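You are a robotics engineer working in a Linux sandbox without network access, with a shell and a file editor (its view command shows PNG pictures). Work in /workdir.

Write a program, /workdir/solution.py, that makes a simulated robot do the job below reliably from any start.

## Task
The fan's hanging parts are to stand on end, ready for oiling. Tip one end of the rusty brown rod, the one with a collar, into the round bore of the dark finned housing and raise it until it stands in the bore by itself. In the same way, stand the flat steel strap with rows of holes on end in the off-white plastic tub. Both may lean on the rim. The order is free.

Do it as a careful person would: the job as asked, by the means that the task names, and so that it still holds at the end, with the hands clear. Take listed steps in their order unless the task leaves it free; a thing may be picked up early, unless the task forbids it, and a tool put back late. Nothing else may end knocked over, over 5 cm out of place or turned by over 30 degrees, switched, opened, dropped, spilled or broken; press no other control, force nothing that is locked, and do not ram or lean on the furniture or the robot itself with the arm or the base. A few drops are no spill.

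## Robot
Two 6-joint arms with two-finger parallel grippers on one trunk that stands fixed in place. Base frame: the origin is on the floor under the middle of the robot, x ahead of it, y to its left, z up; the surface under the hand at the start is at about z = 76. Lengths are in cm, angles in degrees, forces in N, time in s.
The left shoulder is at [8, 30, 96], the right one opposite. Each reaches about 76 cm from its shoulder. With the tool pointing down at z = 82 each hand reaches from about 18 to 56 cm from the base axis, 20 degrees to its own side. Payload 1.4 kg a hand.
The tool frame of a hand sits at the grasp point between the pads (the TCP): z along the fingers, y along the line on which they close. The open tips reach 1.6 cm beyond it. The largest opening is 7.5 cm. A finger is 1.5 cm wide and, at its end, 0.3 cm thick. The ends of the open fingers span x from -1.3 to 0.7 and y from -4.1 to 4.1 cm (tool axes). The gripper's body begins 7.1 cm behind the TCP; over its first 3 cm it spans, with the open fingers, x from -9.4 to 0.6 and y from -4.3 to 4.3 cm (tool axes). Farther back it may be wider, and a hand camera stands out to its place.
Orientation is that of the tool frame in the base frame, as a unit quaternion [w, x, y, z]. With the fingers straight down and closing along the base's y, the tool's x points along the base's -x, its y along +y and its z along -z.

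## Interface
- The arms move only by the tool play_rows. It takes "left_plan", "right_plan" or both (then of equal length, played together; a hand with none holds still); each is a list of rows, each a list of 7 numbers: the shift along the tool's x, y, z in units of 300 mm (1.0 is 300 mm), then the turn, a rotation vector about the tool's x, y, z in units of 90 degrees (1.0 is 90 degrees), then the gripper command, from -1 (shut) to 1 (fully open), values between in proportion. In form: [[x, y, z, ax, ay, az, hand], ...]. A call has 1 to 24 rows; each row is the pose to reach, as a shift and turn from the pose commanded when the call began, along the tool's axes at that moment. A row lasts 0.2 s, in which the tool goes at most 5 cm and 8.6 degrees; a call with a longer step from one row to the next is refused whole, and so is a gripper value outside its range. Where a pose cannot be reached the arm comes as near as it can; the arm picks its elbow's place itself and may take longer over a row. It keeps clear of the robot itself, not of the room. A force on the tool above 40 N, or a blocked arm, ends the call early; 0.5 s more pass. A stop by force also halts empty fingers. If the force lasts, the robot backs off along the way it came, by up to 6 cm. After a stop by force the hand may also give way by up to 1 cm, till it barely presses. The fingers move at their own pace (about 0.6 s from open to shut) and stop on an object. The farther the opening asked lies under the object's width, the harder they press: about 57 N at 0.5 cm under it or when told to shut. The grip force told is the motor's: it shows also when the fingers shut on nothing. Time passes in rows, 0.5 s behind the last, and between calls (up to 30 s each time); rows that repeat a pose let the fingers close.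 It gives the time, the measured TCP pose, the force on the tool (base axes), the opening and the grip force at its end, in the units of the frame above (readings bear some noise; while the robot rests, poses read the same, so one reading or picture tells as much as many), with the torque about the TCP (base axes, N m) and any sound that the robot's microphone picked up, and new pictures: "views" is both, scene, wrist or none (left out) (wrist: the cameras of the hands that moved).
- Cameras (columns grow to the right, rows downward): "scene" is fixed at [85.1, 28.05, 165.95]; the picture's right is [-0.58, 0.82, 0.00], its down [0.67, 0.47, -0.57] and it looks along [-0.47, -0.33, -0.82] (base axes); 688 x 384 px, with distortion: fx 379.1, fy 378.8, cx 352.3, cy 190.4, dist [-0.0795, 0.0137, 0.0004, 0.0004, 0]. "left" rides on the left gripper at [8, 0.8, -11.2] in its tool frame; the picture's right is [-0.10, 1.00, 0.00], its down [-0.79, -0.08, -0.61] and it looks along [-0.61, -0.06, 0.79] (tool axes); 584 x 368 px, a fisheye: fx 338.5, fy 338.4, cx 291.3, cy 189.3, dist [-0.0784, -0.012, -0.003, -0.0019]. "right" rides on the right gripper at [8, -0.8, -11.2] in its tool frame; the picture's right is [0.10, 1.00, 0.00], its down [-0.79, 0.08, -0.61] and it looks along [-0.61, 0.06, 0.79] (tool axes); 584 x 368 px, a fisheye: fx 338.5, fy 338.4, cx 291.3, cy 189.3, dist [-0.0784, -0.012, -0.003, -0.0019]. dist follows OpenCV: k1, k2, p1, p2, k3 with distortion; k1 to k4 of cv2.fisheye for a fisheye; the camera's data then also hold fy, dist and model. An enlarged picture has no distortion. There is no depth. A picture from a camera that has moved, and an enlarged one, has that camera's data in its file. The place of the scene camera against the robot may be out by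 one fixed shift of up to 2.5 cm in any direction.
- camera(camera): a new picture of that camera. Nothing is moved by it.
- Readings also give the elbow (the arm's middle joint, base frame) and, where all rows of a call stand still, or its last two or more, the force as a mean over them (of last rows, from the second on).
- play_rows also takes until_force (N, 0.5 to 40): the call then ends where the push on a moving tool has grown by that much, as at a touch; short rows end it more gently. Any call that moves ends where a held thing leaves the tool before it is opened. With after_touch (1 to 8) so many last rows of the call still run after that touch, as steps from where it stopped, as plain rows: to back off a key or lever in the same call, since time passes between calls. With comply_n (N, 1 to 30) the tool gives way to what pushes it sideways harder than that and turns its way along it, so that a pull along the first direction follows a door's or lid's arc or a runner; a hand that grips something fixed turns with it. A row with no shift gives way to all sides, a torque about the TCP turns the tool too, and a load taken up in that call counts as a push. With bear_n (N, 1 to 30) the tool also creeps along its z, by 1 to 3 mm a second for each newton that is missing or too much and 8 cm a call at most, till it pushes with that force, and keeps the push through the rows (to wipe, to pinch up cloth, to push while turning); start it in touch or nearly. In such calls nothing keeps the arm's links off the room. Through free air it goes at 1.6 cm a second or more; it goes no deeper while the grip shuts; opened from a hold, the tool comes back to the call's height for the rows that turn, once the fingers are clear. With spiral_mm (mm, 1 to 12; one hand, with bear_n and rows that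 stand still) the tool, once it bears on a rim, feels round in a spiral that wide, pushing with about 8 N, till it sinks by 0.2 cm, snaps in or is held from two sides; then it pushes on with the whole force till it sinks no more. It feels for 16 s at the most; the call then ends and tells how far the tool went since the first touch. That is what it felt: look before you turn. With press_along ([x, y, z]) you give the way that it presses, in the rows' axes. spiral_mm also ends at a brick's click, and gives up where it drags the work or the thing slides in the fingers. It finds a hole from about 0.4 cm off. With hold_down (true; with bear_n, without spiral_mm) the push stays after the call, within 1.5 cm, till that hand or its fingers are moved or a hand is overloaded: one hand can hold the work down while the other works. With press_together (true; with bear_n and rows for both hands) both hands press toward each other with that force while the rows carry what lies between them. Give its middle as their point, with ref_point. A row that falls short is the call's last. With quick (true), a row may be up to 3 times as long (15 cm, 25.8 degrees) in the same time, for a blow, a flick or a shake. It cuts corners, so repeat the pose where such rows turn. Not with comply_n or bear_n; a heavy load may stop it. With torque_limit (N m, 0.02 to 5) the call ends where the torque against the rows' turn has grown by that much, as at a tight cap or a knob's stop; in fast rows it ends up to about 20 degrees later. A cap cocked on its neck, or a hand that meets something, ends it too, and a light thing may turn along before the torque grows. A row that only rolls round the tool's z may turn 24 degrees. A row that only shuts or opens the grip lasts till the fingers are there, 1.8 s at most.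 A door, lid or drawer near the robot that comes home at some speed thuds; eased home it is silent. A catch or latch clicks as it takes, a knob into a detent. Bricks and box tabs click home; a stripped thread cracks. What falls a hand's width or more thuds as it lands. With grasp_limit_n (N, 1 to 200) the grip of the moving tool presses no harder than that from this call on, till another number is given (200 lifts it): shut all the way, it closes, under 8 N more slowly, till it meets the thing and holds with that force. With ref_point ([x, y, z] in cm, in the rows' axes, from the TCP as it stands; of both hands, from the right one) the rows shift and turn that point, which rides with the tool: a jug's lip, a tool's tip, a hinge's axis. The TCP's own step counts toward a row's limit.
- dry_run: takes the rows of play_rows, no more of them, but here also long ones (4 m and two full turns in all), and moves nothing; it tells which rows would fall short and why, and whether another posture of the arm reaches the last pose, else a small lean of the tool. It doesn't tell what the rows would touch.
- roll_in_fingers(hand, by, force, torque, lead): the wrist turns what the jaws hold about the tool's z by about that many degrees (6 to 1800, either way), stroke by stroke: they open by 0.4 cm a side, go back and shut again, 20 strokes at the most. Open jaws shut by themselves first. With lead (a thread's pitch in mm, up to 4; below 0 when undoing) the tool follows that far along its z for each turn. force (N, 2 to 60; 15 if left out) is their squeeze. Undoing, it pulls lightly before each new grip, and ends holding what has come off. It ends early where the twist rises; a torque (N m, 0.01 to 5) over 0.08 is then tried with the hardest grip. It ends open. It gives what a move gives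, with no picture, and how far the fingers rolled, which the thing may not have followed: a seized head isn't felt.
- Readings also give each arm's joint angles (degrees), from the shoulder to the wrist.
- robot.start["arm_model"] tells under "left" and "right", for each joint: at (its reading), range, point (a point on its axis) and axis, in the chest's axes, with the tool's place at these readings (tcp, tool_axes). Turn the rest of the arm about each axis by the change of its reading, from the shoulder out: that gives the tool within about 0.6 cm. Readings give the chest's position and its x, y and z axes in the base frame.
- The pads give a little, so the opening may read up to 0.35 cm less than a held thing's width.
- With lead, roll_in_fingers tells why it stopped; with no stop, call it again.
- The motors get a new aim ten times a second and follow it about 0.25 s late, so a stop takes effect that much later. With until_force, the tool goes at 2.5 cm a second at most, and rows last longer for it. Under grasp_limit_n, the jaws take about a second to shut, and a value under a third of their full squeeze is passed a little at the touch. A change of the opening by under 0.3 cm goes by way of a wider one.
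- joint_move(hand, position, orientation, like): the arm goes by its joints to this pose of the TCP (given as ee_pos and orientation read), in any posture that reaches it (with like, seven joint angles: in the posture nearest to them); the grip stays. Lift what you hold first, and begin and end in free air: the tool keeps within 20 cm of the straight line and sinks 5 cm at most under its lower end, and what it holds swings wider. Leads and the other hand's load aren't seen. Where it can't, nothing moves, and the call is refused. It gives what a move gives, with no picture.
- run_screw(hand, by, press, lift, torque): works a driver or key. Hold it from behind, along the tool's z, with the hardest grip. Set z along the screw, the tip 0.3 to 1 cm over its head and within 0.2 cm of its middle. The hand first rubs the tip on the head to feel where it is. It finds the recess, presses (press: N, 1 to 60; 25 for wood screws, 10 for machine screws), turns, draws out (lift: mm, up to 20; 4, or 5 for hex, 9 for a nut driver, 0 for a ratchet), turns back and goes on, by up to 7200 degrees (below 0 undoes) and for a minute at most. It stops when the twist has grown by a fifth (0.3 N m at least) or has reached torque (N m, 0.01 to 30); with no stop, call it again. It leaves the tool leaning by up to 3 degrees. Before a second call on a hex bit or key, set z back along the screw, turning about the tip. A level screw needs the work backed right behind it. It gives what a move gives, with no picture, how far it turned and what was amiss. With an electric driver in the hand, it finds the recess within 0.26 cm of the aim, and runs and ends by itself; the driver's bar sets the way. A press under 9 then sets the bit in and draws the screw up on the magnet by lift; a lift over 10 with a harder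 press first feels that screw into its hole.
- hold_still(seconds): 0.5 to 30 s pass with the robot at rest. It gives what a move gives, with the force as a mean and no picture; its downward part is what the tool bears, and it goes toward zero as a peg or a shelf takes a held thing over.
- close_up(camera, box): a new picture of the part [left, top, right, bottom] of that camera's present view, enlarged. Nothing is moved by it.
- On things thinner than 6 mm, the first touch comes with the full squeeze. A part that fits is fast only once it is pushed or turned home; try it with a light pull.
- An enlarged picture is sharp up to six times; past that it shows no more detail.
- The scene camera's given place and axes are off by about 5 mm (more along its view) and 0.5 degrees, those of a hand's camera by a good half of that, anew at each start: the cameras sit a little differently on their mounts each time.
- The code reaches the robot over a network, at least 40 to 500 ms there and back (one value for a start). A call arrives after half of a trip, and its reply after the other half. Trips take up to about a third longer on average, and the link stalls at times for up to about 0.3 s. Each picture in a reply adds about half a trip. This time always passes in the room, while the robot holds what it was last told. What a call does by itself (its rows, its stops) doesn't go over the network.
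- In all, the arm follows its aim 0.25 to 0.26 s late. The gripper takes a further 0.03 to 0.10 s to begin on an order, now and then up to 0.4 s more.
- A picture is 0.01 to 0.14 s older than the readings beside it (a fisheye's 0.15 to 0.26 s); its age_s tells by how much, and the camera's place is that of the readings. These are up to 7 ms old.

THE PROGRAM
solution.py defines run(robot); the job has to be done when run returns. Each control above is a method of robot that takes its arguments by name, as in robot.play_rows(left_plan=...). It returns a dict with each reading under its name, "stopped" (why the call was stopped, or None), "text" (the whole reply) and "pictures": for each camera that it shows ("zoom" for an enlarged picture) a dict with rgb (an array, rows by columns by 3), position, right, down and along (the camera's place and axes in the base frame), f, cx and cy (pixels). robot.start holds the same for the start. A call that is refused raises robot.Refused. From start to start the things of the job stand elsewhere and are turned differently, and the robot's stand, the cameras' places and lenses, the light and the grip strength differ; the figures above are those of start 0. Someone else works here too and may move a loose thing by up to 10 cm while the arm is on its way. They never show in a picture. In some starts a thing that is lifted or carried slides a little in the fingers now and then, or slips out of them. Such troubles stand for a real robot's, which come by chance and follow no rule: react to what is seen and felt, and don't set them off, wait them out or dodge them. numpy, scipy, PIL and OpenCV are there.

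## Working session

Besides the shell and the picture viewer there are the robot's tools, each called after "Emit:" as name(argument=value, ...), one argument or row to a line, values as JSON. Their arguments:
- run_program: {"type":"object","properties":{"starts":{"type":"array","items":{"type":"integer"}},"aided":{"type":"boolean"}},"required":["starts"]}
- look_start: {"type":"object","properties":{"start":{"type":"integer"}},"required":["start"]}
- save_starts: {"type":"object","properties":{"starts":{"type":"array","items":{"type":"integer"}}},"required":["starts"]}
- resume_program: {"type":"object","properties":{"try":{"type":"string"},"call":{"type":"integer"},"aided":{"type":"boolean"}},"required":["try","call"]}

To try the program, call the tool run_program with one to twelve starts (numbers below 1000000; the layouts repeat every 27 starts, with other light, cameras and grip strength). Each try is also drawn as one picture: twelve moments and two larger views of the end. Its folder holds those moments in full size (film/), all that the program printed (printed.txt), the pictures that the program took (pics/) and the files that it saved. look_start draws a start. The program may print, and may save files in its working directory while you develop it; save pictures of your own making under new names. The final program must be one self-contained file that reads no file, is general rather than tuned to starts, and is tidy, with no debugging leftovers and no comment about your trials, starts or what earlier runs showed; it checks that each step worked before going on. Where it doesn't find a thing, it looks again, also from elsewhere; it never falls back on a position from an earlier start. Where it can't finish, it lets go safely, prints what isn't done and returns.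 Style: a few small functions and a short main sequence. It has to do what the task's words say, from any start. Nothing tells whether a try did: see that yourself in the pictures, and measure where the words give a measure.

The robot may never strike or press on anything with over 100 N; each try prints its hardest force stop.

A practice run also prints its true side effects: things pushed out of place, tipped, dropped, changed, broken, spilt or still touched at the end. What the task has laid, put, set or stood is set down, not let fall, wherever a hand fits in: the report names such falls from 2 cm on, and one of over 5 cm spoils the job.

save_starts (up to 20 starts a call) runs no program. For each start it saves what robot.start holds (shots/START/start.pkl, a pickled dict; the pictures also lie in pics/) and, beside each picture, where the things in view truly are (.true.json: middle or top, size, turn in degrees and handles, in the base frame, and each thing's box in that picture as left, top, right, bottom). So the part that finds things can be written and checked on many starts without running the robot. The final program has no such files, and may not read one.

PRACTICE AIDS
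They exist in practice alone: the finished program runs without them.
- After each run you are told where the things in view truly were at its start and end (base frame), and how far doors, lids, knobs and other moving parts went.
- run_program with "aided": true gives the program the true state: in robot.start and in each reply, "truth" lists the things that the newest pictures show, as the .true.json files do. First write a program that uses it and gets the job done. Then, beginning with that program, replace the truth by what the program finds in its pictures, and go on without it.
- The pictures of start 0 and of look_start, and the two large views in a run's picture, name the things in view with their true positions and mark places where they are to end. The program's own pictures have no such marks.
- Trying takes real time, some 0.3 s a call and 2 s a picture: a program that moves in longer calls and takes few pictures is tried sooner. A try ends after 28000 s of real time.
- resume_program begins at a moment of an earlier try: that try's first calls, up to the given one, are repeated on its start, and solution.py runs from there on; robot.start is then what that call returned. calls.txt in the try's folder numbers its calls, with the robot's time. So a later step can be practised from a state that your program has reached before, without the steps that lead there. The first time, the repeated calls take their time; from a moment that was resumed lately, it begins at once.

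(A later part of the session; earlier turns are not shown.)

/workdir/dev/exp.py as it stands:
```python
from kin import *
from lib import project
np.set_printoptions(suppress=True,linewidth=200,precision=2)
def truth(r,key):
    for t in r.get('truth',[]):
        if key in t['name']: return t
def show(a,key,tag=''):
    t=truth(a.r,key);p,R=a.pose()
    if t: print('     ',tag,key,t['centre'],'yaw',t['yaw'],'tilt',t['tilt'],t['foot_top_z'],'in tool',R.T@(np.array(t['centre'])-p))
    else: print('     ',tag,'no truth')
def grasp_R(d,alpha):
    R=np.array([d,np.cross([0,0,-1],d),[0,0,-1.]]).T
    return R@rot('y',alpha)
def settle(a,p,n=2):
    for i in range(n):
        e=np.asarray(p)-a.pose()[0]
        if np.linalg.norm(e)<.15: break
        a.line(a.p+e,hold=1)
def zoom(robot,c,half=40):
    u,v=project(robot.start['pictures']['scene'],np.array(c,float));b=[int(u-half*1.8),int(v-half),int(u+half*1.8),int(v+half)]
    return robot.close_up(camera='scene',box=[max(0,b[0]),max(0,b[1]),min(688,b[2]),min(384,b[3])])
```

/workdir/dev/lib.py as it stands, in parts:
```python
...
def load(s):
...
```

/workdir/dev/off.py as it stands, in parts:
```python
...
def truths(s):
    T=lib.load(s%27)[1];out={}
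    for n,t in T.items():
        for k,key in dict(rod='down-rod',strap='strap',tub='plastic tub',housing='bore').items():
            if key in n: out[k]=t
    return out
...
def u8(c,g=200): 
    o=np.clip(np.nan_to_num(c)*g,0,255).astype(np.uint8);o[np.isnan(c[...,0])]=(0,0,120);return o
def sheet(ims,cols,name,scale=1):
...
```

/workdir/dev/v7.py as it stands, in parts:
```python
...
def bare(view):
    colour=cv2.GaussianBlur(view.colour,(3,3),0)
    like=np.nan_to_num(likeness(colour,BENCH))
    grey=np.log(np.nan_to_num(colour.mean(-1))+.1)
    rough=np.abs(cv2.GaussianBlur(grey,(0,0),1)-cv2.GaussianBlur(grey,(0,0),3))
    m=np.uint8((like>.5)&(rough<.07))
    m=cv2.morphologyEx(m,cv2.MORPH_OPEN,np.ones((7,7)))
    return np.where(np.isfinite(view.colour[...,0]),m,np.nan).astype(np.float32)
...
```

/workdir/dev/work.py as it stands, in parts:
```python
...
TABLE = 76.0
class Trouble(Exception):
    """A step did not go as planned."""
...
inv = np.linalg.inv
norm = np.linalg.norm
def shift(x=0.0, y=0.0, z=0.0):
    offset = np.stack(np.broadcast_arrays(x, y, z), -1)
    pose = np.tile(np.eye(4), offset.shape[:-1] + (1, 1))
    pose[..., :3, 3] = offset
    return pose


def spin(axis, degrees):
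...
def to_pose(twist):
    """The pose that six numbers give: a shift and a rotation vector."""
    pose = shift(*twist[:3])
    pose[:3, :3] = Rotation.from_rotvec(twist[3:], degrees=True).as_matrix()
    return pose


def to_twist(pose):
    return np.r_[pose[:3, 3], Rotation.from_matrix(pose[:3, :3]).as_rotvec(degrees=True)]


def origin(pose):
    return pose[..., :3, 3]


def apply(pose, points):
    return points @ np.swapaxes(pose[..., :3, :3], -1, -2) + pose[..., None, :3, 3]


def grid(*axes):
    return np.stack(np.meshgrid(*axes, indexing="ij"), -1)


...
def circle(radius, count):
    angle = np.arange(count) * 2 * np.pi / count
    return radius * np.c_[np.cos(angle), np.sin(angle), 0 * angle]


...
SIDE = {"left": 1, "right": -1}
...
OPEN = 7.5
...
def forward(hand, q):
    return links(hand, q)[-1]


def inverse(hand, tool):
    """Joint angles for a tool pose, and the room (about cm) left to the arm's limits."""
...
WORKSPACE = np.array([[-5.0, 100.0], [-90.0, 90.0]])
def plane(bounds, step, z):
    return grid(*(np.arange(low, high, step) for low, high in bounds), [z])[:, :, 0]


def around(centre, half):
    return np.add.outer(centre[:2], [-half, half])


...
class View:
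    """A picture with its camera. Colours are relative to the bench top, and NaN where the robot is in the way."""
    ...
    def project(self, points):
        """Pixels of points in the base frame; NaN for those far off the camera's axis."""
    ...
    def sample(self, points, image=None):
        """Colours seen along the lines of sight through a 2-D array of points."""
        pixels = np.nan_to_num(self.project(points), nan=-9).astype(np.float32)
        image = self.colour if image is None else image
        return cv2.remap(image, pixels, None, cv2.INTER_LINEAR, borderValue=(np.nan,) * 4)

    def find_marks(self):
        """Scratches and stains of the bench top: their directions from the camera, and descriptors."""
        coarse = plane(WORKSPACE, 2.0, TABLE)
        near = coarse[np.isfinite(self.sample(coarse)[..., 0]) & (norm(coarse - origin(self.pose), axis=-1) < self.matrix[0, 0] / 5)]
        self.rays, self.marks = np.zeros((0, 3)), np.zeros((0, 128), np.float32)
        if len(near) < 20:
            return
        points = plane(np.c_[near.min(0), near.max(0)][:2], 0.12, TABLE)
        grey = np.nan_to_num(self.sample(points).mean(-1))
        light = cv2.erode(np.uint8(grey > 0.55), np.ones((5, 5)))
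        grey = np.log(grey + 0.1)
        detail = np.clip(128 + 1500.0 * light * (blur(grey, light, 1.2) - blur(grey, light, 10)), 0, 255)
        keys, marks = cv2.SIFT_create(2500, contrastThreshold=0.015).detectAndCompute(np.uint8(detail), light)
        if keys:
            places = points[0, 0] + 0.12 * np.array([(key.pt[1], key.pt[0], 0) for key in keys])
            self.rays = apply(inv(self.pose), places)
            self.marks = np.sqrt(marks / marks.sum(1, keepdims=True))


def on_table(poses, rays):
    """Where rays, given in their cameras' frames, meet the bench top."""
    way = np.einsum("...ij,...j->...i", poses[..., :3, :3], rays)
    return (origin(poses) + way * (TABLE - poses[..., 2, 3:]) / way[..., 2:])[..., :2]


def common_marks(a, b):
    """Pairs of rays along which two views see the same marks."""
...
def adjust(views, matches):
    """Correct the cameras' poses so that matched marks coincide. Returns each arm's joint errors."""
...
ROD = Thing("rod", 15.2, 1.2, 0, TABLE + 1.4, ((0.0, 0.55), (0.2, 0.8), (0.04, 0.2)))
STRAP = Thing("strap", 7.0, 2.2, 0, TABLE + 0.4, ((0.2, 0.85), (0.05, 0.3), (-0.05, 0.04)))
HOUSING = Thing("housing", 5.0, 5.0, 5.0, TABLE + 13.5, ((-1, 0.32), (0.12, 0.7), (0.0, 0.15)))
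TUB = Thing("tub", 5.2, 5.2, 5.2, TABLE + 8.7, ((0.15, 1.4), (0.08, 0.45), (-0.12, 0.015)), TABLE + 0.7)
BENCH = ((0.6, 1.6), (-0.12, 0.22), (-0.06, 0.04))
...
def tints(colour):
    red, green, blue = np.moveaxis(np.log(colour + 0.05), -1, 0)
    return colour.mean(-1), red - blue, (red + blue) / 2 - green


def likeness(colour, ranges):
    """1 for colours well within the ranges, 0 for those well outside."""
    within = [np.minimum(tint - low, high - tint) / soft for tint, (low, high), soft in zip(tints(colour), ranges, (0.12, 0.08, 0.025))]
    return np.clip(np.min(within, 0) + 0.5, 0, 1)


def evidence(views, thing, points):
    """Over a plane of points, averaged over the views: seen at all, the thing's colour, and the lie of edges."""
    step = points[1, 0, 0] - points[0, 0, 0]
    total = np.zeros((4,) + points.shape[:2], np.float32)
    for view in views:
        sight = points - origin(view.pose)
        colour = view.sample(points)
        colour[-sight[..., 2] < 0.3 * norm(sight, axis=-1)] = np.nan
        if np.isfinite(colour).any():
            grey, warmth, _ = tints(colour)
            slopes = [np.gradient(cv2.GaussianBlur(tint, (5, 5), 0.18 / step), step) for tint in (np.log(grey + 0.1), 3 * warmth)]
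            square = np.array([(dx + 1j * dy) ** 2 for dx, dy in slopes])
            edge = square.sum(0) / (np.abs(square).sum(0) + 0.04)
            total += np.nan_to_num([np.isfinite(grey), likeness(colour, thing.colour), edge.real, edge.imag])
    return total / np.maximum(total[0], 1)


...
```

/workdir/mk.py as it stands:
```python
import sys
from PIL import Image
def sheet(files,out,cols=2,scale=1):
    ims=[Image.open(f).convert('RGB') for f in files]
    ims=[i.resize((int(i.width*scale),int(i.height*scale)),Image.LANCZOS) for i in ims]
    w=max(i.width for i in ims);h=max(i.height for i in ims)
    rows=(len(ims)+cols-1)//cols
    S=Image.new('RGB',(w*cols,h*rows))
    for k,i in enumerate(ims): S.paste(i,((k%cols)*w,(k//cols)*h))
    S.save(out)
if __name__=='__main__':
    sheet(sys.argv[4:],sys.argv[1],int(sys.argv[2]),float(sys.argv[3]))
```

View /workdir/pics/a.png

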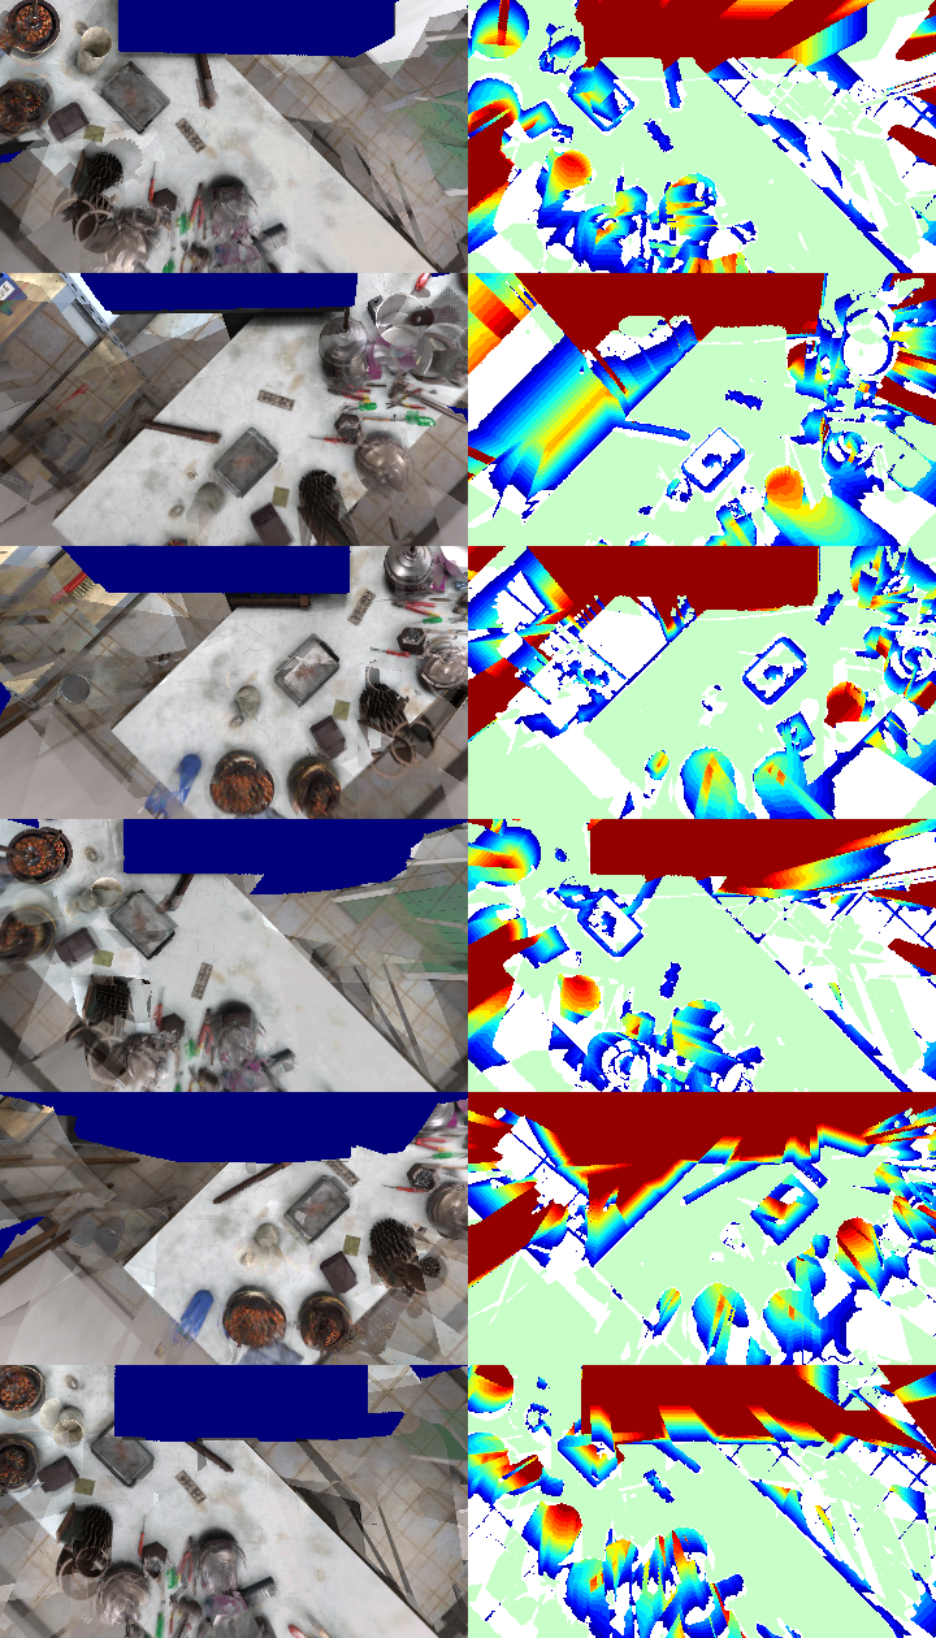

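```bash
cd /workdir/src && cat >> p1_robot.py <<'E'


# ---------------------------------------------------------------- moving an arm

class Arm:
    """One arm. Goals are true poses: the joint errors that the cameras reveal are allowed for."""

    def __init__(self, robot, hand):
        self.robot, self.hand, self.reply = robot, hand, robot.start
        self.aim, self.aim_known = self.reading(), True
        self.opening = OPEN
        self.error = np.zeros(6)
        self.load = None

    def reading(self):
        pose = shift(*self.reply[self.hand + "_ee_pos"])
        pose[:3, :3] = Rotation.from_quat(np.roll(self.reply[self.hand + "_orientation"], -1)).as_matrix()
        return pose

    def angles(self):
        return inverse(self.hand, self.reading())[0]

    def pose(self):
        return forward(self.hand, self.angles() + self.error)

    def width(self):
        return self.reply[self.hand + "_gripper_width"]

    def play(self, path, **options):
        for first in range(0, len(path), 24):
            part = path[first:first + 24]
            rows = [[*to_twist(inv(self.aim) @ pose) / np.repeat([30, 90], 3), 2 * self.opening / OPEN - 1] for pose in part]
            self.reply = self.robot.play_rows(**{self.hand + "_plan": np.array(rows).tolist()}, **options)
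            if self.reply["stopped"]:
                self.aim, self.aim_known = self.reading(), False
                raise Trouble(f"the {self.hand} arm stopped: {self.reply['stopped']}")
            self.aim = part[-1]

    def grip(self, opening, force=200):
        self.opening = opening
        self.play([self.aim] * 7, grasp_limit_n=force)

    def move(self, goal):
        """Go straight by what is missing between the hand and the goal."""
        twist = to_twist(inv(self.pose()) @ goal)
        count = int(max(norm(twist[:3]) / 1.5, norm(twist[3:]) / 4)) + 1
        self.play([self.aim @ to_pose(twist * n / count) for n in range(1, count + 1)])

    def settle(self, goal):
        """Move until the soft joints have really brought the hand to the goal."""
        for _ in range(6):
            twist = to_twist(inv(self.pose()) @ goal)
            if norm(twist[:3]) < 0.3 and norm(twist[3:]) < 1:
                break
            self.move(goal)

    def swing(self, *stations):
        """Go by the joints through the stations, easing in and out."""
        knots = np.array([inverse(self.hand, self.aim)[0]] + [q - self.error for q in stations])
        q = np.concatenate([np.linspace(a, b, 400) for a, b in zip(knots, knots[1:])])
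        poses = forward(self.hand, q)
        steps = inv(poses[:-1]) @ poses[1:]
        turns = np.degrees(Rotation.from_matrix(steps[:, :3, :3]).magnitude())
        rows = np.cumsum(np.maximum(norm(origin(steps), axis=1) / 4, turns / 7)) * (1.5 if self.load else 1)
        ends = np.linspace(0, 1, int(1.25 * rows[-1]) + 3)[1:]
        ends = (ends - 0.2 * np.sin(2 * np.pi * ends) / (2 * np.pi)) * rows[-1]
        self.play(list(poses[1:][np.searchsorted(rows, ends[:-1])]) + [poses[-1]] * 2)

    def sink(self, pose_at, height):
        """Follow poses of falling height, which should meet a floor at 0, until the hand is borne up. Returns the height."""
        pressed = -1.5
        while pressed < 1.2 and height > -2.5:
            step = 1.2 if height > 2 else 0.7
            goal = pose_at(height - step)
            self.move(goal)
            short = step * (self.pose()[2, 3] - goal[2, 3]) / (pose_at(height)[2, 3] - goal[2, 3])
            pressed = pressed + short if short > 0.6 * step else 0
            height -= step - short
        return height

    def restate_aim(self):
        """After a stop the commanded pose is known only roughly, so name it outright."""
        if not self.aim_known:
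            quaternion = np.roll(Rotation.from_matrix(self.aim[:3, :3]).as_quat(), 1)
            self.reply = self.robot.joint_move(hand=self.hand, position=origin(self.aim).tolist(), orientation=quaternion.tolist(),
                                               like=self.reply[self.hand + "_joint angles"])
            self.aim_known = True
E
python3 - <<'E'
s=open('p3_find.py').read()
i=s.index('def evidence')
s=s[:i]+'''def evidence(views, thing, points, step, lowest):
    """Over a plane of points, averaged over the views: seen at all, the thing's colour, and the lie of edges."""
    normal = np.cross(points[1, 0] - points[0, 0], points[0, 1] - points[0, 0]) / step**2
    total = np.zeros((4,) + points.shape[:2], np.float32)
    for view in views:
        if np.isnan(view.sample(points[::6, ::6])).all():
            continue
        sight = points - origin(view.pose)
        colour = view.sample(points)
        colour[(np.abs(sight @ normal) < 0.3 * norm(sight, axis=-1)) | (points[..., 2] < lowest)] = np.nan
        grey, warmth, _ = tints(colour)
        slopes = [np.gradient(cv2.GaussianBlur(tint, (5, 5), 0.18 / step), step) for tint in (np.log(grey + 0.1), 3 * warmth)]
        square = np.array([(dx + 1j * dy) ** 2 for dx, dy in slopes])
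        edge = square.sum(0) / (np.abs(square).sum(0) + 0.04)
        total += np.nan_to_num([np.isfinite(grey), likeness(colour, thing.colour), edge.real, edge.imag])
    return total / np.maximum(total[0], 1)


def best_fit(views, thing, frame, bounds, step, turns, prior, lowest=0):
    """How well (1 at best) and where the outline fits best in the frame's plane. The prior scores places."""
    margin = step * np.ceil((thing.half_length + 2.5) / step)
    points = apply(frame, plane(bounds + (-margin, margin), step, 0))
    seen, like, edge_cos, edge_sin = evidence(views, thing, points, step, lowest)
    patch = plane(square(margin) + (0, step / 2), step, 0)
    inner = (slice(len(patch) // 2, -(len(patch) // 2)),) * 2
    bonus = prior(points[inner])
    fits = []
    for turn in [0] if thing.rounding else turns:
        distance = thing.distance(apply(spin("z", -turn), patch))
        dx, dy = np.gradient(distance, step)
        inside, outside, rim = (k / k.sum() for k in (distance < -0.2, np.abs(distance - 1.5) < 0.7, np.exp(-(distance / 0.25) ** 2)))
        contrast = inside - (0.1 if thing.rounding else 0.5) * outside
        layers = [(seen, inside), (like, contrast), (edge_cos, rim * (dx**2 - dy**2)), (edge_sin, rim * 2 * dx * dy)]
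        shown, filled, *edges = (cv2.filter2D(image, -1, kernel)[inner] for image, kernel in layers)
        score = (filled + (sum(edges) - shown) / 2) / (0.25 + 0.75 * shown) + bonus
        pose = frame @ spin("z", turn)
        pose[:3, 3] = points[inner].reshape(-1, 3)[score.argmax()]
        fits.append((score.max(), pose))
    return max(fits, key=lambda fit: fit[0])


def nearness(pose, weight):
    return lambda points: -weight * norm(points - origin(pose), axis=-1)


def find(views, thing, frame, bounds, prior):
    """The pose of a thing lying or standing on the bench, or None."""
    score, pose = best_fit(views, thing, frame, bounds, 0.35, np.arange(-90, 90, 4), prior)
    score, pose = best_fit(views, thing, pose, square(1.5), 0.12, np.arange(-4, 4.1), nearness(pose, 0.004))
    return pose if score > 0.45 else None


def collar_first(views, pose):
    """The rod's pose with x toward its lighter, warmer collar."""
    spots = apply(pose, grid([-12.7, -7, 7, 12.7], np.linspace(-0.7, 0.7, 8), [0])[:, :, 0])
    votes = 0
    for view in views:
        grey, warmth, _ = tints(view.sample(spots).mean(1))
        glow = np.log(grey + 0.05) + 2 * warmth
        votes += np.nan_to_num(np.clip(glow[[0, 3]] - glow[[1, 2]] - 0.25, -0.3, 0.3)) @ (-1, 1)
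    return pose if votes >= 0 else pose @ spin("z", 180)
'''
s=s.replace("square = np.array([(dx + 1j * dy) ** 2 for dx, dy in slopes])\n        edge = square.sum(0) / (np.abs(square).sum(0) + 0.04)","doubled = np.array([(dx + 1j * dy) ** 2 for dx, dy in slopes])\n        edge = doubled.sum(0) / (np.abs(doubled).sum(0) + 0.04)")
open('p3_find.py','w').write(s)
s=open('p2_view.py').read()
s=s.replace('''def around(centre, half):
    return np.add.outer(centre[:2], [-half, half])
''','''def square(half):
    return np.array([[-half, half]] * 2, float)
''')
s=s.replace('''    def find_marks(self):''','''    def bare(self):
        """1 where the picture shows the smooth, light bench top, 0 where something else, NaN where the robot."""
        grey = np.log(np.nan_to_num(self.colour.mean(-1)) + 0.1)
        smooth = np.abs(cv2.GaussianBlur(grey, (0, 0), 1) - cv2.GaussianBlur(grey, (0, 0), 3)) < 0.07
        light = likeness(cv2.GaussianBlur(self.colour, (3, 3), 0), BENCH) > 0.5
        return cv2.morphologyEx(np.float32(smooth & light), cv2.MORPH_OPEN, np.ones((7, 7))) + 0 * self.colour[..., 0]

    def find_marks(self):''')
open('p2_view.py','w').write(s)
E
cat > p4_world.py <<'E'


# ---------------------------------------------------------------- what is known of the bench

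CELL = 0.5
LOOKOUT = np.array([0, -8, 72, 88, 0, 0])


def lookout(hand, outward, roll=0):
    """Joint angles of a drawn-in arm that looks down on the bench, turned outward by so much."""
    return LOOKOUT + SIDE[hand] * np.array([outward, 0, 0, -4 * SIDE[hand], 0, roll])


def lookup(chart, points):
    index = ((points[..., :2] - WORKSPACE[:, 0]) / CELL + 0.5).astype(int)
    return chart[index[..., 0].clip(0, chart.shape[0] - 1), index[..., 1].clip(0, chart.shape[1] - 1)]


def box_distance(bounds, points):
    over = np.abs(points - bounds.mean(1)) - np.ptp(bounds, axis=1) / 2
    return norm(np.maximum(over, 0), axis=-1) + np.minimum(over.max(-1), 0)


class World:
    """The arms, the places of the job's things and a chart of everything else."""

    def __init__(self, robot):
        self.robot = robot
        self.arms = {hand: Arm(robot, hand) for hand in SIDE}
        self.views, self.matches = [], []
        self.places, self.standing = {}, {}
        self.errors = {hand: np.zeros(6) for hand in SIDE}
        self.scene = View("scene", robot.start["pictures"]["scene"], self.arms)
        self.heights = self.free = self.top = None

    def snap(self, hand):
        return View(hand, self.robot.camera(camera=hand)["pictures"][hand], self.arms)

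    def zoom(self, corners):
        """An enlarged scene picture that holds the given pixels; none if they lie outside its view."""
        size = self.scene.colour.shape[1::-1]
        low, high = np.nan_to_num([corners.min(0), corners.max(0)]).clip(0, size).astype(int)
        if min(high - low) < 20:
            return []
        view = View("scene", self.robot.close_up(camera="scene", box=[*low.tolist(), *high.tolist()])["pictures"]["zoom"], self.arms)
        view.pose = self.scene.pose
        return [view]

    def zoom_on(self, pose, radius):
        return self.zoom(self.scene.project(origin(pose) + circle(radius, 12)))

    def register(self, views):
        """Tie new views to the earlier ones, and learn from that where the cameras and hands truly are."""
        for view in views:
            view.find_marks()
            others = [(n, other) for n, other in enumerate(self.views[:24]) if (other.camera, view.camera) != ("scene", "scene")]
            self.matches += [(len(self.views), n, a, b) for n, other in others for a, b in common_marks(view, other)]
            self.views.append(view)
        for hand, (steady, latest) in adjust(self.views + [self.scene], self.matches).items():
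            self.errors[hand] = steady
            self.arms[hand].error = steady + latest * (views[-1].camera == hand)

    def chart(self, views):
        """Carve away all space through which some view sees bare bench; what remains may be taken up by things."""
        points = plane(WORKSPACE, CELL, TABLE)
        masks = [view.bare() for view in views]
        solid = np.ones(points.shape[:2], bool)
        heights = np.zeros(solid.shape)
        for height in range(19):
            seen = np.array([view.sample(points[solid].reshape(-1, 1, 3) + (0, 0, height), mask)[:, 0] for view, mask in zip(views, masks)])
            solid[solid] = (seen < 0.5).any(0) & ~(seen >= 0.5).any(0)
            heights += solid
        marks = np.array([on_table(self.views[n].pose, ray) for n, _, ray, _ in self.matches]).reshape(-1, 2)
        self.top = np.zeros(solid.shape, np.uint8)
        cv2.fillConvexPoly(self.top, cv2.convexHull(np.int32((marks - WORKSPACE[:, 0]) / CELL)[:, ::-1].copy()), 1)
        seen = np.array([view.sample(points, mask) for view, mask in zip(views, masks)])
        free = (seen >= 0.5).sum(0) > (seen < 0.5).sum(0)
        self.heights, self.free = heights, free
E
cat > /workdir/dev/probe2.py <<'E'
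import sys,pickle; sys.path.insert(0,'/workdir/dev')
from work import *
class Rec:
    def __init__(s,robot): s.r=robot;s.start=robot.start;s.Refused=robot.Refused;s.log=[]
    def __getattr__(s,n):
        def f(**k):
            r=getattr(s.r,n)(**k);s.log.append((n,k,r));return r
        return f
def run(robot):
    robot=Rec(robot);w=World(robot);views=[]
    for a in w.arms.values():
        a.opening=.4;a.move(shift(z=10)@a.pose())
    for h,a in w.arms.items():
        for out,roll in [(0,0),(-50,0),(-15,-105),(45,0),(85,0)]:
            a.swing(lookout(h,out,roll));views.append(w.snap(h))
    for i in range(3):
        for j in range(3): views+=w.zoom(np.array([[i*224,j*125],[i*224+240,j*125+134]]))
    pickle.dump((views,w.scene),open('views.pkl','wb'))
E
cd /workdir/dev && python3 - <<'E'
from off import *
for h in SIDE:
  for out,roll in [(0,0),(-50,0),(-15,-105),(45,0),(85,0)]:
    q=lookout(h,out,roll);T=forward(h,q);print(h,q,origin(T),'z',T[:3,2],'cam',origin(T@shift(8,0,-11.2)),T[:3,:3]@[-.61,0,.79],inverse(h,T)[1].round(1))
E
```

```text
left [ 0 -8 72 84  0  0] [ 32.73  30.   115.56] z [ 0.53  0.   -0.85] cam [ 20.01  30.   120.82] [ 0.94  0.   -0.35] 1.0
left [-50  -8  72  84   0   0] [ 23.18   9.52 115.56] z [ 0.34 -0.41 -0.85] cam [ 15.    19.27 120.82] [ 0.6  -0.72 -0.35] 1.0
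left [ -15   -8   72   84    0 -105] [ 37.42  25.95 118.48] z [ 0.51 -0.14 -0.85] cam [ 35.38  34.5  129.07] [ 0.12 -0.64 -0.75] 1.0
left [45 -8 72 84  0  0] [ 24.9   48.9  115.56] z [ 0.37  0.37 -0.85] cam [ 15.91  39.91 120.82] [ 0.66  0.66 -0.35] 1.0
left [85 -8 72 84  0  0] [  8.33  56.63 115.56] z [ 0.05  0.53 -0.85] cam [  7.22  43.96 120.82] [ 0.08  0.93 -0.35] 1.0
right [ 0 -8 72 84  0  0] [ 32.73 -30.   115.56] z [ 0.53  0.   -0.85] cam [ 20.01 -30.   120.82] [ 0.94  0.   -0.35] 1.0
right [50 -8 72 84  0  0] [ 23.18  -9.52 115.56] z [ 0.34  0.41 -0.85] cam [ 15.   -19.27 120.82] [ 0.6   0.72 -0.35] 1.0
right [ 15  -8  72  84   0 105] [ 37.42 -25.95 118.48] z [ 0.51  0.14 -0.85] cam [ 35.38 -34.5  129.07] [ 0.12  0.64 -0.75] 1.0
right [-45  -8  72  84   0   0] [ 24.9  -48.9  115.56] z [ 0.37 -0.37 -0.85] cam [ 15.91 -39.91 120.82] [ 0.66 -0.66 -0.35] 1.0
right [-85  -8  72  84   0   0] [  8.33 -56.63 115.56] z [ 0.05 -0.53 -0.85] cam [  7.22 -43.96 120.82] [ 0.08 -0.93 -0.35] 1.0
```

```bash
cd /workdir/src && python3 - <<'E'
s=open('p4_world.py').read()
i=s.index('LOOKOUT =');j=s.index('def lookup')
s=s[:i]+'''

def lookout(hand, outward, roll=0):
    """Joint angles from which the hand's camera overlooks the bench; with a roll it looks back from farther out."""
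    shoulder = 20 if roll else -5
    return np.array([SIDE[hand] * outward, shoulder, 91 - shoulder, 83, 0, SIDE[hand] * roll])


'''+s[j:]
open('p4_world.py','w').write(s)
E
cd ../dev && sed -i 's/\[(0,0),(-50,0),(-15,-105),(45,0),(85,0)\]/[(-5,0),(-50,0),(-15,-110),(5,110),(40,0),(85,0)]/' probe2.py && python3 -c "import off" && cp probe2.py ../solution.py
```

```text
(no output)
```

Emit:
run_program(
  starts=[28,29,30,45,47],
)

```text
start 28: the program ran to its end; ended at 62 s after 37 calls; force stops 0; side effects: none; picture: runs/010_start28/film.png
truly, at the start (base frame, cm): short rusty down-rod middle [20.3, -13.1, 77.5], turned -167.0 degrees; bore of the finned housing top [59.0, -49.9, 75.9], turned 45.0 degrees; slotted strap middle [45.8, -16.7, 76.2], turned 128.0 degrees; plastic tub middle [18.0, -56.6, 80.3], turned 41.0 degrees; parts tray middle [31.8, -38.9, 77.2], turned 45.0 degrees; slot insulating paper middle [45.1, -53.9, 76.0]; thin screwdriver middle [63.4, -31.5, 76.6], turned 172.0 degrees; finned motor housing middle [60.6, -51.4, 82.7], turned 45.0 degrees; hexagonal pot middle [71.3, -26.7, 78.0], turned 51.0 degrees; leather wallet middle [40.0, -63.0, 77.4], turned 31.0 degrees; combination pliers handle middle [72.6, -15.0, 76.7], turned to 0.0 degrees (shut 0.0, open 32.0); combination pliers middle [71.7, -13.2, 76.7], turned 171.0 degrees; grey fan top cover middle [69.3, -2.5, 83.3], turned 85.0 degrees; grey fan stator middle [69.3, -2.5, 85.3], turned 85.0 degrees; grey fan bottom cover middle [69.3, -2.5, 79.4], turned 85.0 degrees; short screwdriver middle [76.1, -19.3, 77.0], turned -173.0 degrees
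truly, at the end (base frame, cm): short rusty down-rod middle [20.3, -13.1, 77.5], turned -167.0 degrees; bore of the finned housing top [59.0, -49.9, 75.9], turned 45.0 degrees; slotted strap middle [45.8, -16.7, 76.2], turned 128.0 degrees; plastic tub middle [18.0, -56.6, 80.3], turned 41.0 degrees; rewound fan stator middle [7.1, -77.8, 83.7], turned 115.0 degrees; rewound fan bottom cover middle [7.1, -77.8, 77.8], turned 115.0 degrees; oil can middle [-13.1, -77.5, 85.3], turned 65.0 degrees; parts tray middle [31.8, -38.9, 77.2], turned 45.0 degrees; leather wallet middle [40.0, -63.0, 77.4], turned 31.0 degrees
truly, parts that move: combination pliers handle turns from 0 (shut) to 32 (open) degrees: 0 at the start, 0 to 0 on the way, 0 at the end

start 29: the program ran to its end; ended at 74 s after 37 calls; force stops 0; side effects: none; picture: runs/010_start29/film.png
truly, at the start (base frame, cm): short rusty down-rod middle [22.9, -7.8, 77.5], turned -129.0 degrees; slotted strap middle [52.0, 17.7, 76.2], turned -42.0 degrees; plastic tub middle [52.6, -31.5, 80.3], turned 109.0 degrees; grey fan top cover middle [50.8, 42.2, 83.3], turned 130.0 degrees; grey fan stator middle [50.8, 42.2, 85.3], turned 130.0 degrees; grey fan bottom cover middle [50.8, 42.2, 79.4], turned 130.0 degrees; notebook middle [54.0, 45.9, 76.8], turned 50.0 degrees; parts tray middle [50.0, -10.0, 77.2], turned 90.0 degrees; combination pliers middle [60.1, 36.4, 76.7], turned -144.0 degrees; combination pliers handle middle [62.0, 35.7, 76.7], turned to 0.0 degrees (shut 0.0, open 32.0); hexagonal pot middle [69.3, 26.5, 78.0], turned 96.0 degrees; short screwdriver middle [67.4, 35.2, 77.0], turned -128.0 degrees; rewound fan stator middle [60.0, -55.0, 83.7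], turned 160.0 degrees; pin punch middle [66.0, 45.0, 76.4], turned -137.0 degrees; rewound fan bottom cover middle [60.0, -55.0, 77.8], turned 160.0 degrees; thin screwdriver middle [67.1, 17.6, 76.6], turned -143.0 degrees
truly, at the end (base frame, cm): short rusty down-rod middle [22.9, -7.8, 77.5], turned -129.0 degrees; slotted strap middle [52.0, 17.7, 76.2], turned -42.0 degrees; plastic tub middle [52.6, -31.5, 80.3], turned 109.0 degrees; oil can middle [45.5, -69.0, 85.3], turned 110.0 degrees
truly, parts that move: combination pliers handle turns from 0 (shut) to 32 (open) degrees: 0 at the start, 0 to 0 on the way, 0 at the end; tare key slides from 0 (shut) to 2 (open) mm: -0 at the start, -0 to -0 on the way, -0 at the end

start 30: the program ran to its end; ended at 59 s after 37 calls; force stops 0; side effects: none; picture: runs/010_start30/film.png
truly, at the start (base frame, cm): short rusty down-rod middle [35.2, 11.1, 77.5], turned -36.0 degrees; bore of the finned housing top [49.9, 59.0, 75.9], turned 135.0 degrees; slotted strap middle [15.1, 49.1, 76.2], turned 117.0 degrees; plastic tub middle [51.6, 18.1, 80.3], turned -134.0 degrees; parts tray middle [38.9, 31.8, 77.2], turned 135.0 degrees; slot insulating paper middle [53.9, 45.1, 76.0]; leather wallet middle [63.0, 40.0, 77.4], turned 121.0 degrees; finned motor housing middle [51.4, 60.6, 82.7], turned 135.0 degrees; thin screwdriver middle [31.5, 63.4, 76.6], turned -98.0 degrees; oil can middle [77.5, -13.1, 85.3], turned 155.0 degrees; burnt fan stator middle [79.9, 34.6, 83.7], turned 155.0 degrees; burnt fan bottom cover middle [79.9, 34.6, 77.8], turned 155.0 degrees; hexagonal pot middle [26.7, 71.3, 78.0], turned 141.0 degrees
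truly, at the end (base frame, cm): short rusty down-rod middle [35.2, 11.1, 77.5], turned -36.0 degrees; bore of the finned housing top [49.9, 59.0, 75.9], turned 135.0 degrees; slotted strap middle [15.1, 49.1, 76.2], turned 117.0 degrees; plastic tub middle [51.6, 18.1, 80.3], turned -134.0 degrees; grey fan top cover middle [2.5, 69.3, 83.3], turned 175.0 degrees; grey fan stator middle [2.5, 69.3, 85.3], turned 175.0 degrees; grey fan bottom cover middle [2.5, 69.3, 79.4], turned 175.0 degrees; combination pliers middle [13.2, 71.7, 76.7], turned -99.0 degrees; combination pliers handle middle [15.0, 72.6, 76.7], turned to 0.0 degrees (shut 0.0, open 32.0); notebook middle [2.2, 74.2, 76.8], turned 95.0 degrees; hexagonal pot middle [26.7, 71.3, 78.0], turned 141.0 degrees; short screwdriver middle [19.3, 76.1, 77.0], turned -83.0 degrees; thin screwdriver middle [31.5, 63.4, 76.6], turned -98.0 degrees; pin punch middle [11.3, 82.0, 76.4], turned -92.0 degrees; steel scale pan middle [-2.5, 88.8, 81.6], turned 135.0 degrees; wire scale middle [-9.3, 86.2, 77.7], turned 115.0 degrees
truly, parts that move: combination pliers handle turns from 0 (shut) to 32 (open) degrees: 0 at the start, 0 to 0 on the way, 0 at the end

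start 45: the program ran to its end; ended at 61 s after 37 calls; force stops 0; side effects: none; picture: runs/010_start45/film.png
truly, at the start (base frame, cm): short rusty down-rod middle [17.4, 14.3, 77.4], turned -90.0 degrees; bore of the finned housing top [53.4, 55.5, 75.9], turned 135.0 degrees; slotted strap middle [17.9, 49.0, 76.2], turned -121.0 degrees; plastic tub middle [52.7, 6.0, 80.3], turned 158.0 degrees; parts tray middle [42.4, 28.3, 77.2], turned 135.0 degrees; slot insulating paper middle [57.4, 41.6, 76.0]; leather wallet middle [66.5, 36.4, 77.4], turned 121.0 degrees; finned motor housing middle [54.9, 57.0, 82.7], turned 135.0 degrees; thin screwdriver middle [35.0, 59.9, 76.6], turned -98.0 degrees; hexagonal pot middle [30.3, 67.7, 78.0], turned 141.0 degrees; oil can middle [81.0, -16.6, 85.3], turned 155.0 degrees; burnt fan stator middle [83.4, 31.1, 83.7], turned 155.0 degrees
truly, at the end (base frame, cm): short rusty down-rod middle [17.4, 14.3, 77.4], turned -90.0 degrees; bore of the finned housing top [53.4, 55.5, 75.9], turned 135.0 degrees; slotted strap middle [17.9, 49.0, 76.2], turned -121.0 degrees; plastic tub middle [52.7, 6.0, 80.3], turned 158.0 degrees; grey fan top cover middle [6.1, 65.8, 83.3], turned 175.0 degrees; grey fan stator middle [6.1, 65.8, 85.3], turned 175.0 degrees; grey fan bottom cover middle [6.1, 65.8, 79.4], turned 175.0 degrees; notebook middle [5.7, 70.6, 76.8], turned 95.0 degrees; combination pliers middle [16.8, 68.2, 76.7], turned -99.0 degrees; combination pliers handle middle [18.5, 69.1, 76.7], turned to 0.0 degrees (shut 0.0, open 32.0); hexagonal pot middle [30.3, 67.7, 78.0], turned 141.0 degrees; short screwdriver middle [22.8, 72.5, 77.0], turned -83.0 degrees; pin punch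 middle [14.8, 78.5, 76.4], turned -92.0 degrees; thin screwdriver middle [35.0, 59.9, 76.6], turned -98.0 degrees; steel scale pan middle [1.0, 85.3, 81.6], turned 135.0 degrees; wire scale middle [-5.7, 82.6, 77.7], turned 115.0 degrees
truly, parts that move: combination pliers handle turns from 0 (shut) to 32 (open) degrees: 0 at the start, 0 to 0 on the way, 0 at the end

start 47: the program ran to its end; ended at 66 s after 37 calls; force stops 0; side effects: none; picture: runs/010_start47/film.png
truly, at the start (base frame, cm): short rusty down-rod middle [16.7, -18.8, 77.4], turned 152.0 degrees; bore of the finned housing top [62.6, -46.3, 75.9], turned 45.0 degrees; slotted strap middle [57.1, -11.9, 76.2], turned -108.0 degrees; plastic tub middle [26.6, -55.4, 80.3], turned -146.0 degrees; parts tray middle [35.4, -35.4, 77.2], turned 45.0 degrees; slot insulating paper middle [48.6, -50.3, 76.0]; finned motor housing middle [64.1, -47.9, 82.7], turned 45.0 degrees; leather wallet middle [43.5, -59.4, 77.4], turned 31.0 degrees; thin screwdriver middle [67.0, -27.9, 76.6], turned 172.0 degrees; hexagonal pot middle [74.8, -23.2, 78.0], turned 51.0 degrees; combination pliers handle middle [76.2, -11.5, 76.7], turned to 0.0 degrees (shut 0.0, open 32.0); combination pliers middle [75.3, -9.7, 76.7], turned 171.0 degrees; grey fan top cover middle [72.8, 1.0, 83.3], turned 85.0 degrees; grey fan stator middle [72.8, 1.0, 85.3], turned 85.0 degrees; grey fan bottom cover middle [72.8, 1.0, 79.4], turned 85.0 degrees
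truly, at the end (base frame, cm): short rusty down-rod middle [16.7, -18.8, 77.4], turned 152.0 degrees; bore of the finned housing top [62.6, -46.3, 75.9], turned 45.0 degrees; slotted strap middle [57.1, -11.9, 76.2], turned -108.0 degrees; plastic tub middle [26.6, -55.4, 80.3], turned -146.0 degrees; rewound fan stator middle [10.6, -74.2, 83.7], turned 115.0 degrees; rewound fan bottom cover middle [10.6, -74.2, 77.8], turned 115.0 degrees; oil can middle [-9.6, -73.9, 85.3], turned 65.0 degrees; parts tray middle [35.4, -35.4, 77.2], turned 45.0 degrees; leather wallet middle [43.5, -59.4, 77.4], turned 31.0 degrees
truly, parts that move: combination pliers handle turns from 0 (shut) to 32 (open) degrees: 0 at the start, 0 to 0 on the way, 0 at the end
```

```bash
cd /workdir/dev && cat > v8.py <<'E'
from off import *
warnings.simplefilter('ignore')
class FW(World):
    def __init__(s,scene):
        s.arms={h:type('A',(),{})() for h in SIDE};s.views,s.matches=[],[];s.places,s.standing={},{};s.errors={};s.scene=scene
ims=[];Ws={}
for s in [28,29,30,45,47]:
    V,sc=pickle.load(open(f'/workdir/runs/010_start{s}/views.pkl','rb'))
    t=time.time();w=FW(sc);w.register(V);t1=time.time();w.chart(V);t2=time.time()
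    cnt=np.zeros(len(V),int)
    for i,j,a,b in w.matches: cnt[[i,j]]+=1
    g=np.array([norm(on_table(V[i].pose,a)-on_table(V[j].pose,b)) for i,j,a,b in w.matches])
    print(s,'%.1f %.1f'%(t1-t,t2-t1),cnt,np.percentile(g,[50,90,99,100]),w.errors)
    H=w.heights;P=plane(WORKSPACE,CELL,TABLE)
    o=cv2.applyColorMap(np.uint8(H*12.5),cv2.COLORMAP_JET)[...,::-1].copy();o[H==0]=255;o[w.free]=(220,220,220);o[w.free&(w.top>0)]=(200,255,200)
    F=np.nanmedian([v.sample(P) for v in V],0)
    ims+=[np.hstack([u8(F),o])]
    T=truths(s);out=''
    for th in (ROD,STRAP,HOUSING,TUB):
        t=T[th.name];c=np.array(t.get('centre',t.get('top'))[:2])
        p=find(V,th,shift(z=th.z),WORKSPACE,lambda p:0)
        if th is ROD: p=collar_first(V,p)
        out+=f' | {th.name} {p[:2,3]-c} '+('' if th.rounding else '%.1f'%((np.degrees(np.arctan2(p[1,0],p[0,0]))-t['yaw']-(180 if th is ROD else 90)+90)%360-90))
    print(out,'%.1f'%(time.time()-t2))
sheet(ims,1,'a.png',1.5)
E
python3 v8.py; cd ..; python3 mk.py pics/b.png 4 0.6 $(ls runs/010_start47/pics/*_left.png runs/010_start47/pics/*_right.png | grep -v 000_)
```

```text
Traceback (most recent call last):
  File "/workdir/dev/v8.py", line 9, in <module>
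    t=time.time();w=FW(sc);w.register(V);t1=time.time();w.chart(V);t2=time.time()
                                                        ~~~~~~~^^^
  File "/workdir/dev/work.py", line 550, in chart
    seen = np.array([view.sample(points[solid].reshape(-1, 1, 3) + (0, 0, height), mask)[:, 0] for view, mask in zip(views, masks)])
                     ~~~~~~~~~~~^^^^^^^^^^^^^^^^^^^^^^^^^^^^^^^^^^^^^^^^^^^^^^^^^^^^^^^^
  File "/workdir/dev/work.py", line 302, in sample
    return cv2.remap(image, pixels, None, cv2.INTER_LINEAR, borderValue=(np.nan,) * 4)
           ~~~~~~~~~^^^^^^^^^^^^^^^^^^^^^^^^^^^^^^^^^^^^^^^^^^^^^^^^^^^^^^^^^^^^^^^^^^
cv2.error: OpenCV(4.12.0) /io/opencv/modules/imgproc/src/imgwarp.cpp:1713: error: (-215:Assertion failed) dst.cols < SHRT_MAX && dst.rows < SHRT_MAX && src.cols < SHRT_MAX && src.rows < SHRT_MAX in function 'remap'
```

```bash
cd /workdir/src && python3 - <<'E'
s=open('p4_world.py').read()
s=s.replace('''view.sample(points[solid].reshape(-1, 1, 3) + (0, 0, height), mask)[:, 0] for''','''view.sample(points + (0, 0, height), mask) for''').replace("solid[solid] = (seen","solid &= (seen")
open('p4_world.py','w').write(s)
E
cd ../dev; python3 v8.py
```

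```text
28 19.3 5.5 [426 390 393 132 339  48 475 463 417 221 357 102   0  35   0   0 325 144   0 361  52] [0.09 0.25 6.23 6.65] {'left': array([-1.01, -1.89,  2.08, -2.38, -0.88,  1.  ]), 'right': array([ 0.51, -0.47,  0.99, -2.16,  0.52,  1.82])}
 | rod [0.64 0.17] 0.0 | strap [0.48 0.26] 180.0 | housing [0.58 0.79]  | tub [0.97 0.49]  18.9
29 17.6 5.9 [398 444 438 334 362 180 602 344 502 411 398 247   0 225 173   0 417 266  82 279   0] [0.06 0.16 0.28 1.22] {'left': array([-1.06, -0.2 , -0.22, -3.13, -0.53,  5.23]), 'right': array([-1.6 ,  0.34,  0.53,  0.16,  0.89,  0.08])}
 | rod [ 0.46 -0.38] -2.0 | strap [ 1.1  -1.38] -2.0 | housing [ 0.54 -1.84]  | tub [-0.26 -1.27]  20.1
30 17.4 6.6 [533 370 465 255 280 271 392 440 396 117 323  18   0 301 316   0 305 172   0  92   0] [0.07 0.19 0.35 5.75] {'left': array([-1.62,  0.01, -0.97, -1.86,  0.29, -0.97]), 'right': array([-0.11, -0.17,  1.18, -0.57, -1.09,  2.41])}
 | rod [ 0.83 -0.51] -1.0 | strap [ 1.92 -0.23] 179.0 | housing [ 1.86 -1.01]  | tub [ 1.09 -0.94]  20.0
45 23.1 5.7 [531 322 503 251 346 223 409 442 487 221 350   0   0 287 272   0 371 204   0  91   0] [0.08 0.25 1.67 2.69] {'left': array([-0.86, -0.78,  0.82, -1.39, -0.11, -2.53]), 'right': array([-0.06,  1.52,  0.01,  0.82, -0.21,  2.67])}
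 | rod [ 0.29 -0.17] -1.0 | strap [ 0.82 -0.42] 0.0 | housing [ 0.46 -0.78]  | tub [ 0.11 -0.39]  17.4
47 18.1 5.1 [491 498 472 130 384  44 537 438 491 291 416 173   0   0  40 199 370 201 252 341  30] [0.07 0.22 5.98 6.64] {'left': array([-1.76, -2.2 ,  2.64, -2.09,  0.15,  3.33]), 'right': array([ 0.44, -0.28,  0.92,  0.1 , -0.78, -0.95])}
 | rod [0.02 0.12] -1.0 | strap [-0.58 -0.2 ] 0.0 | housing [-0.81  0.34]  | tub [-0.28  0.46]  14.5
```

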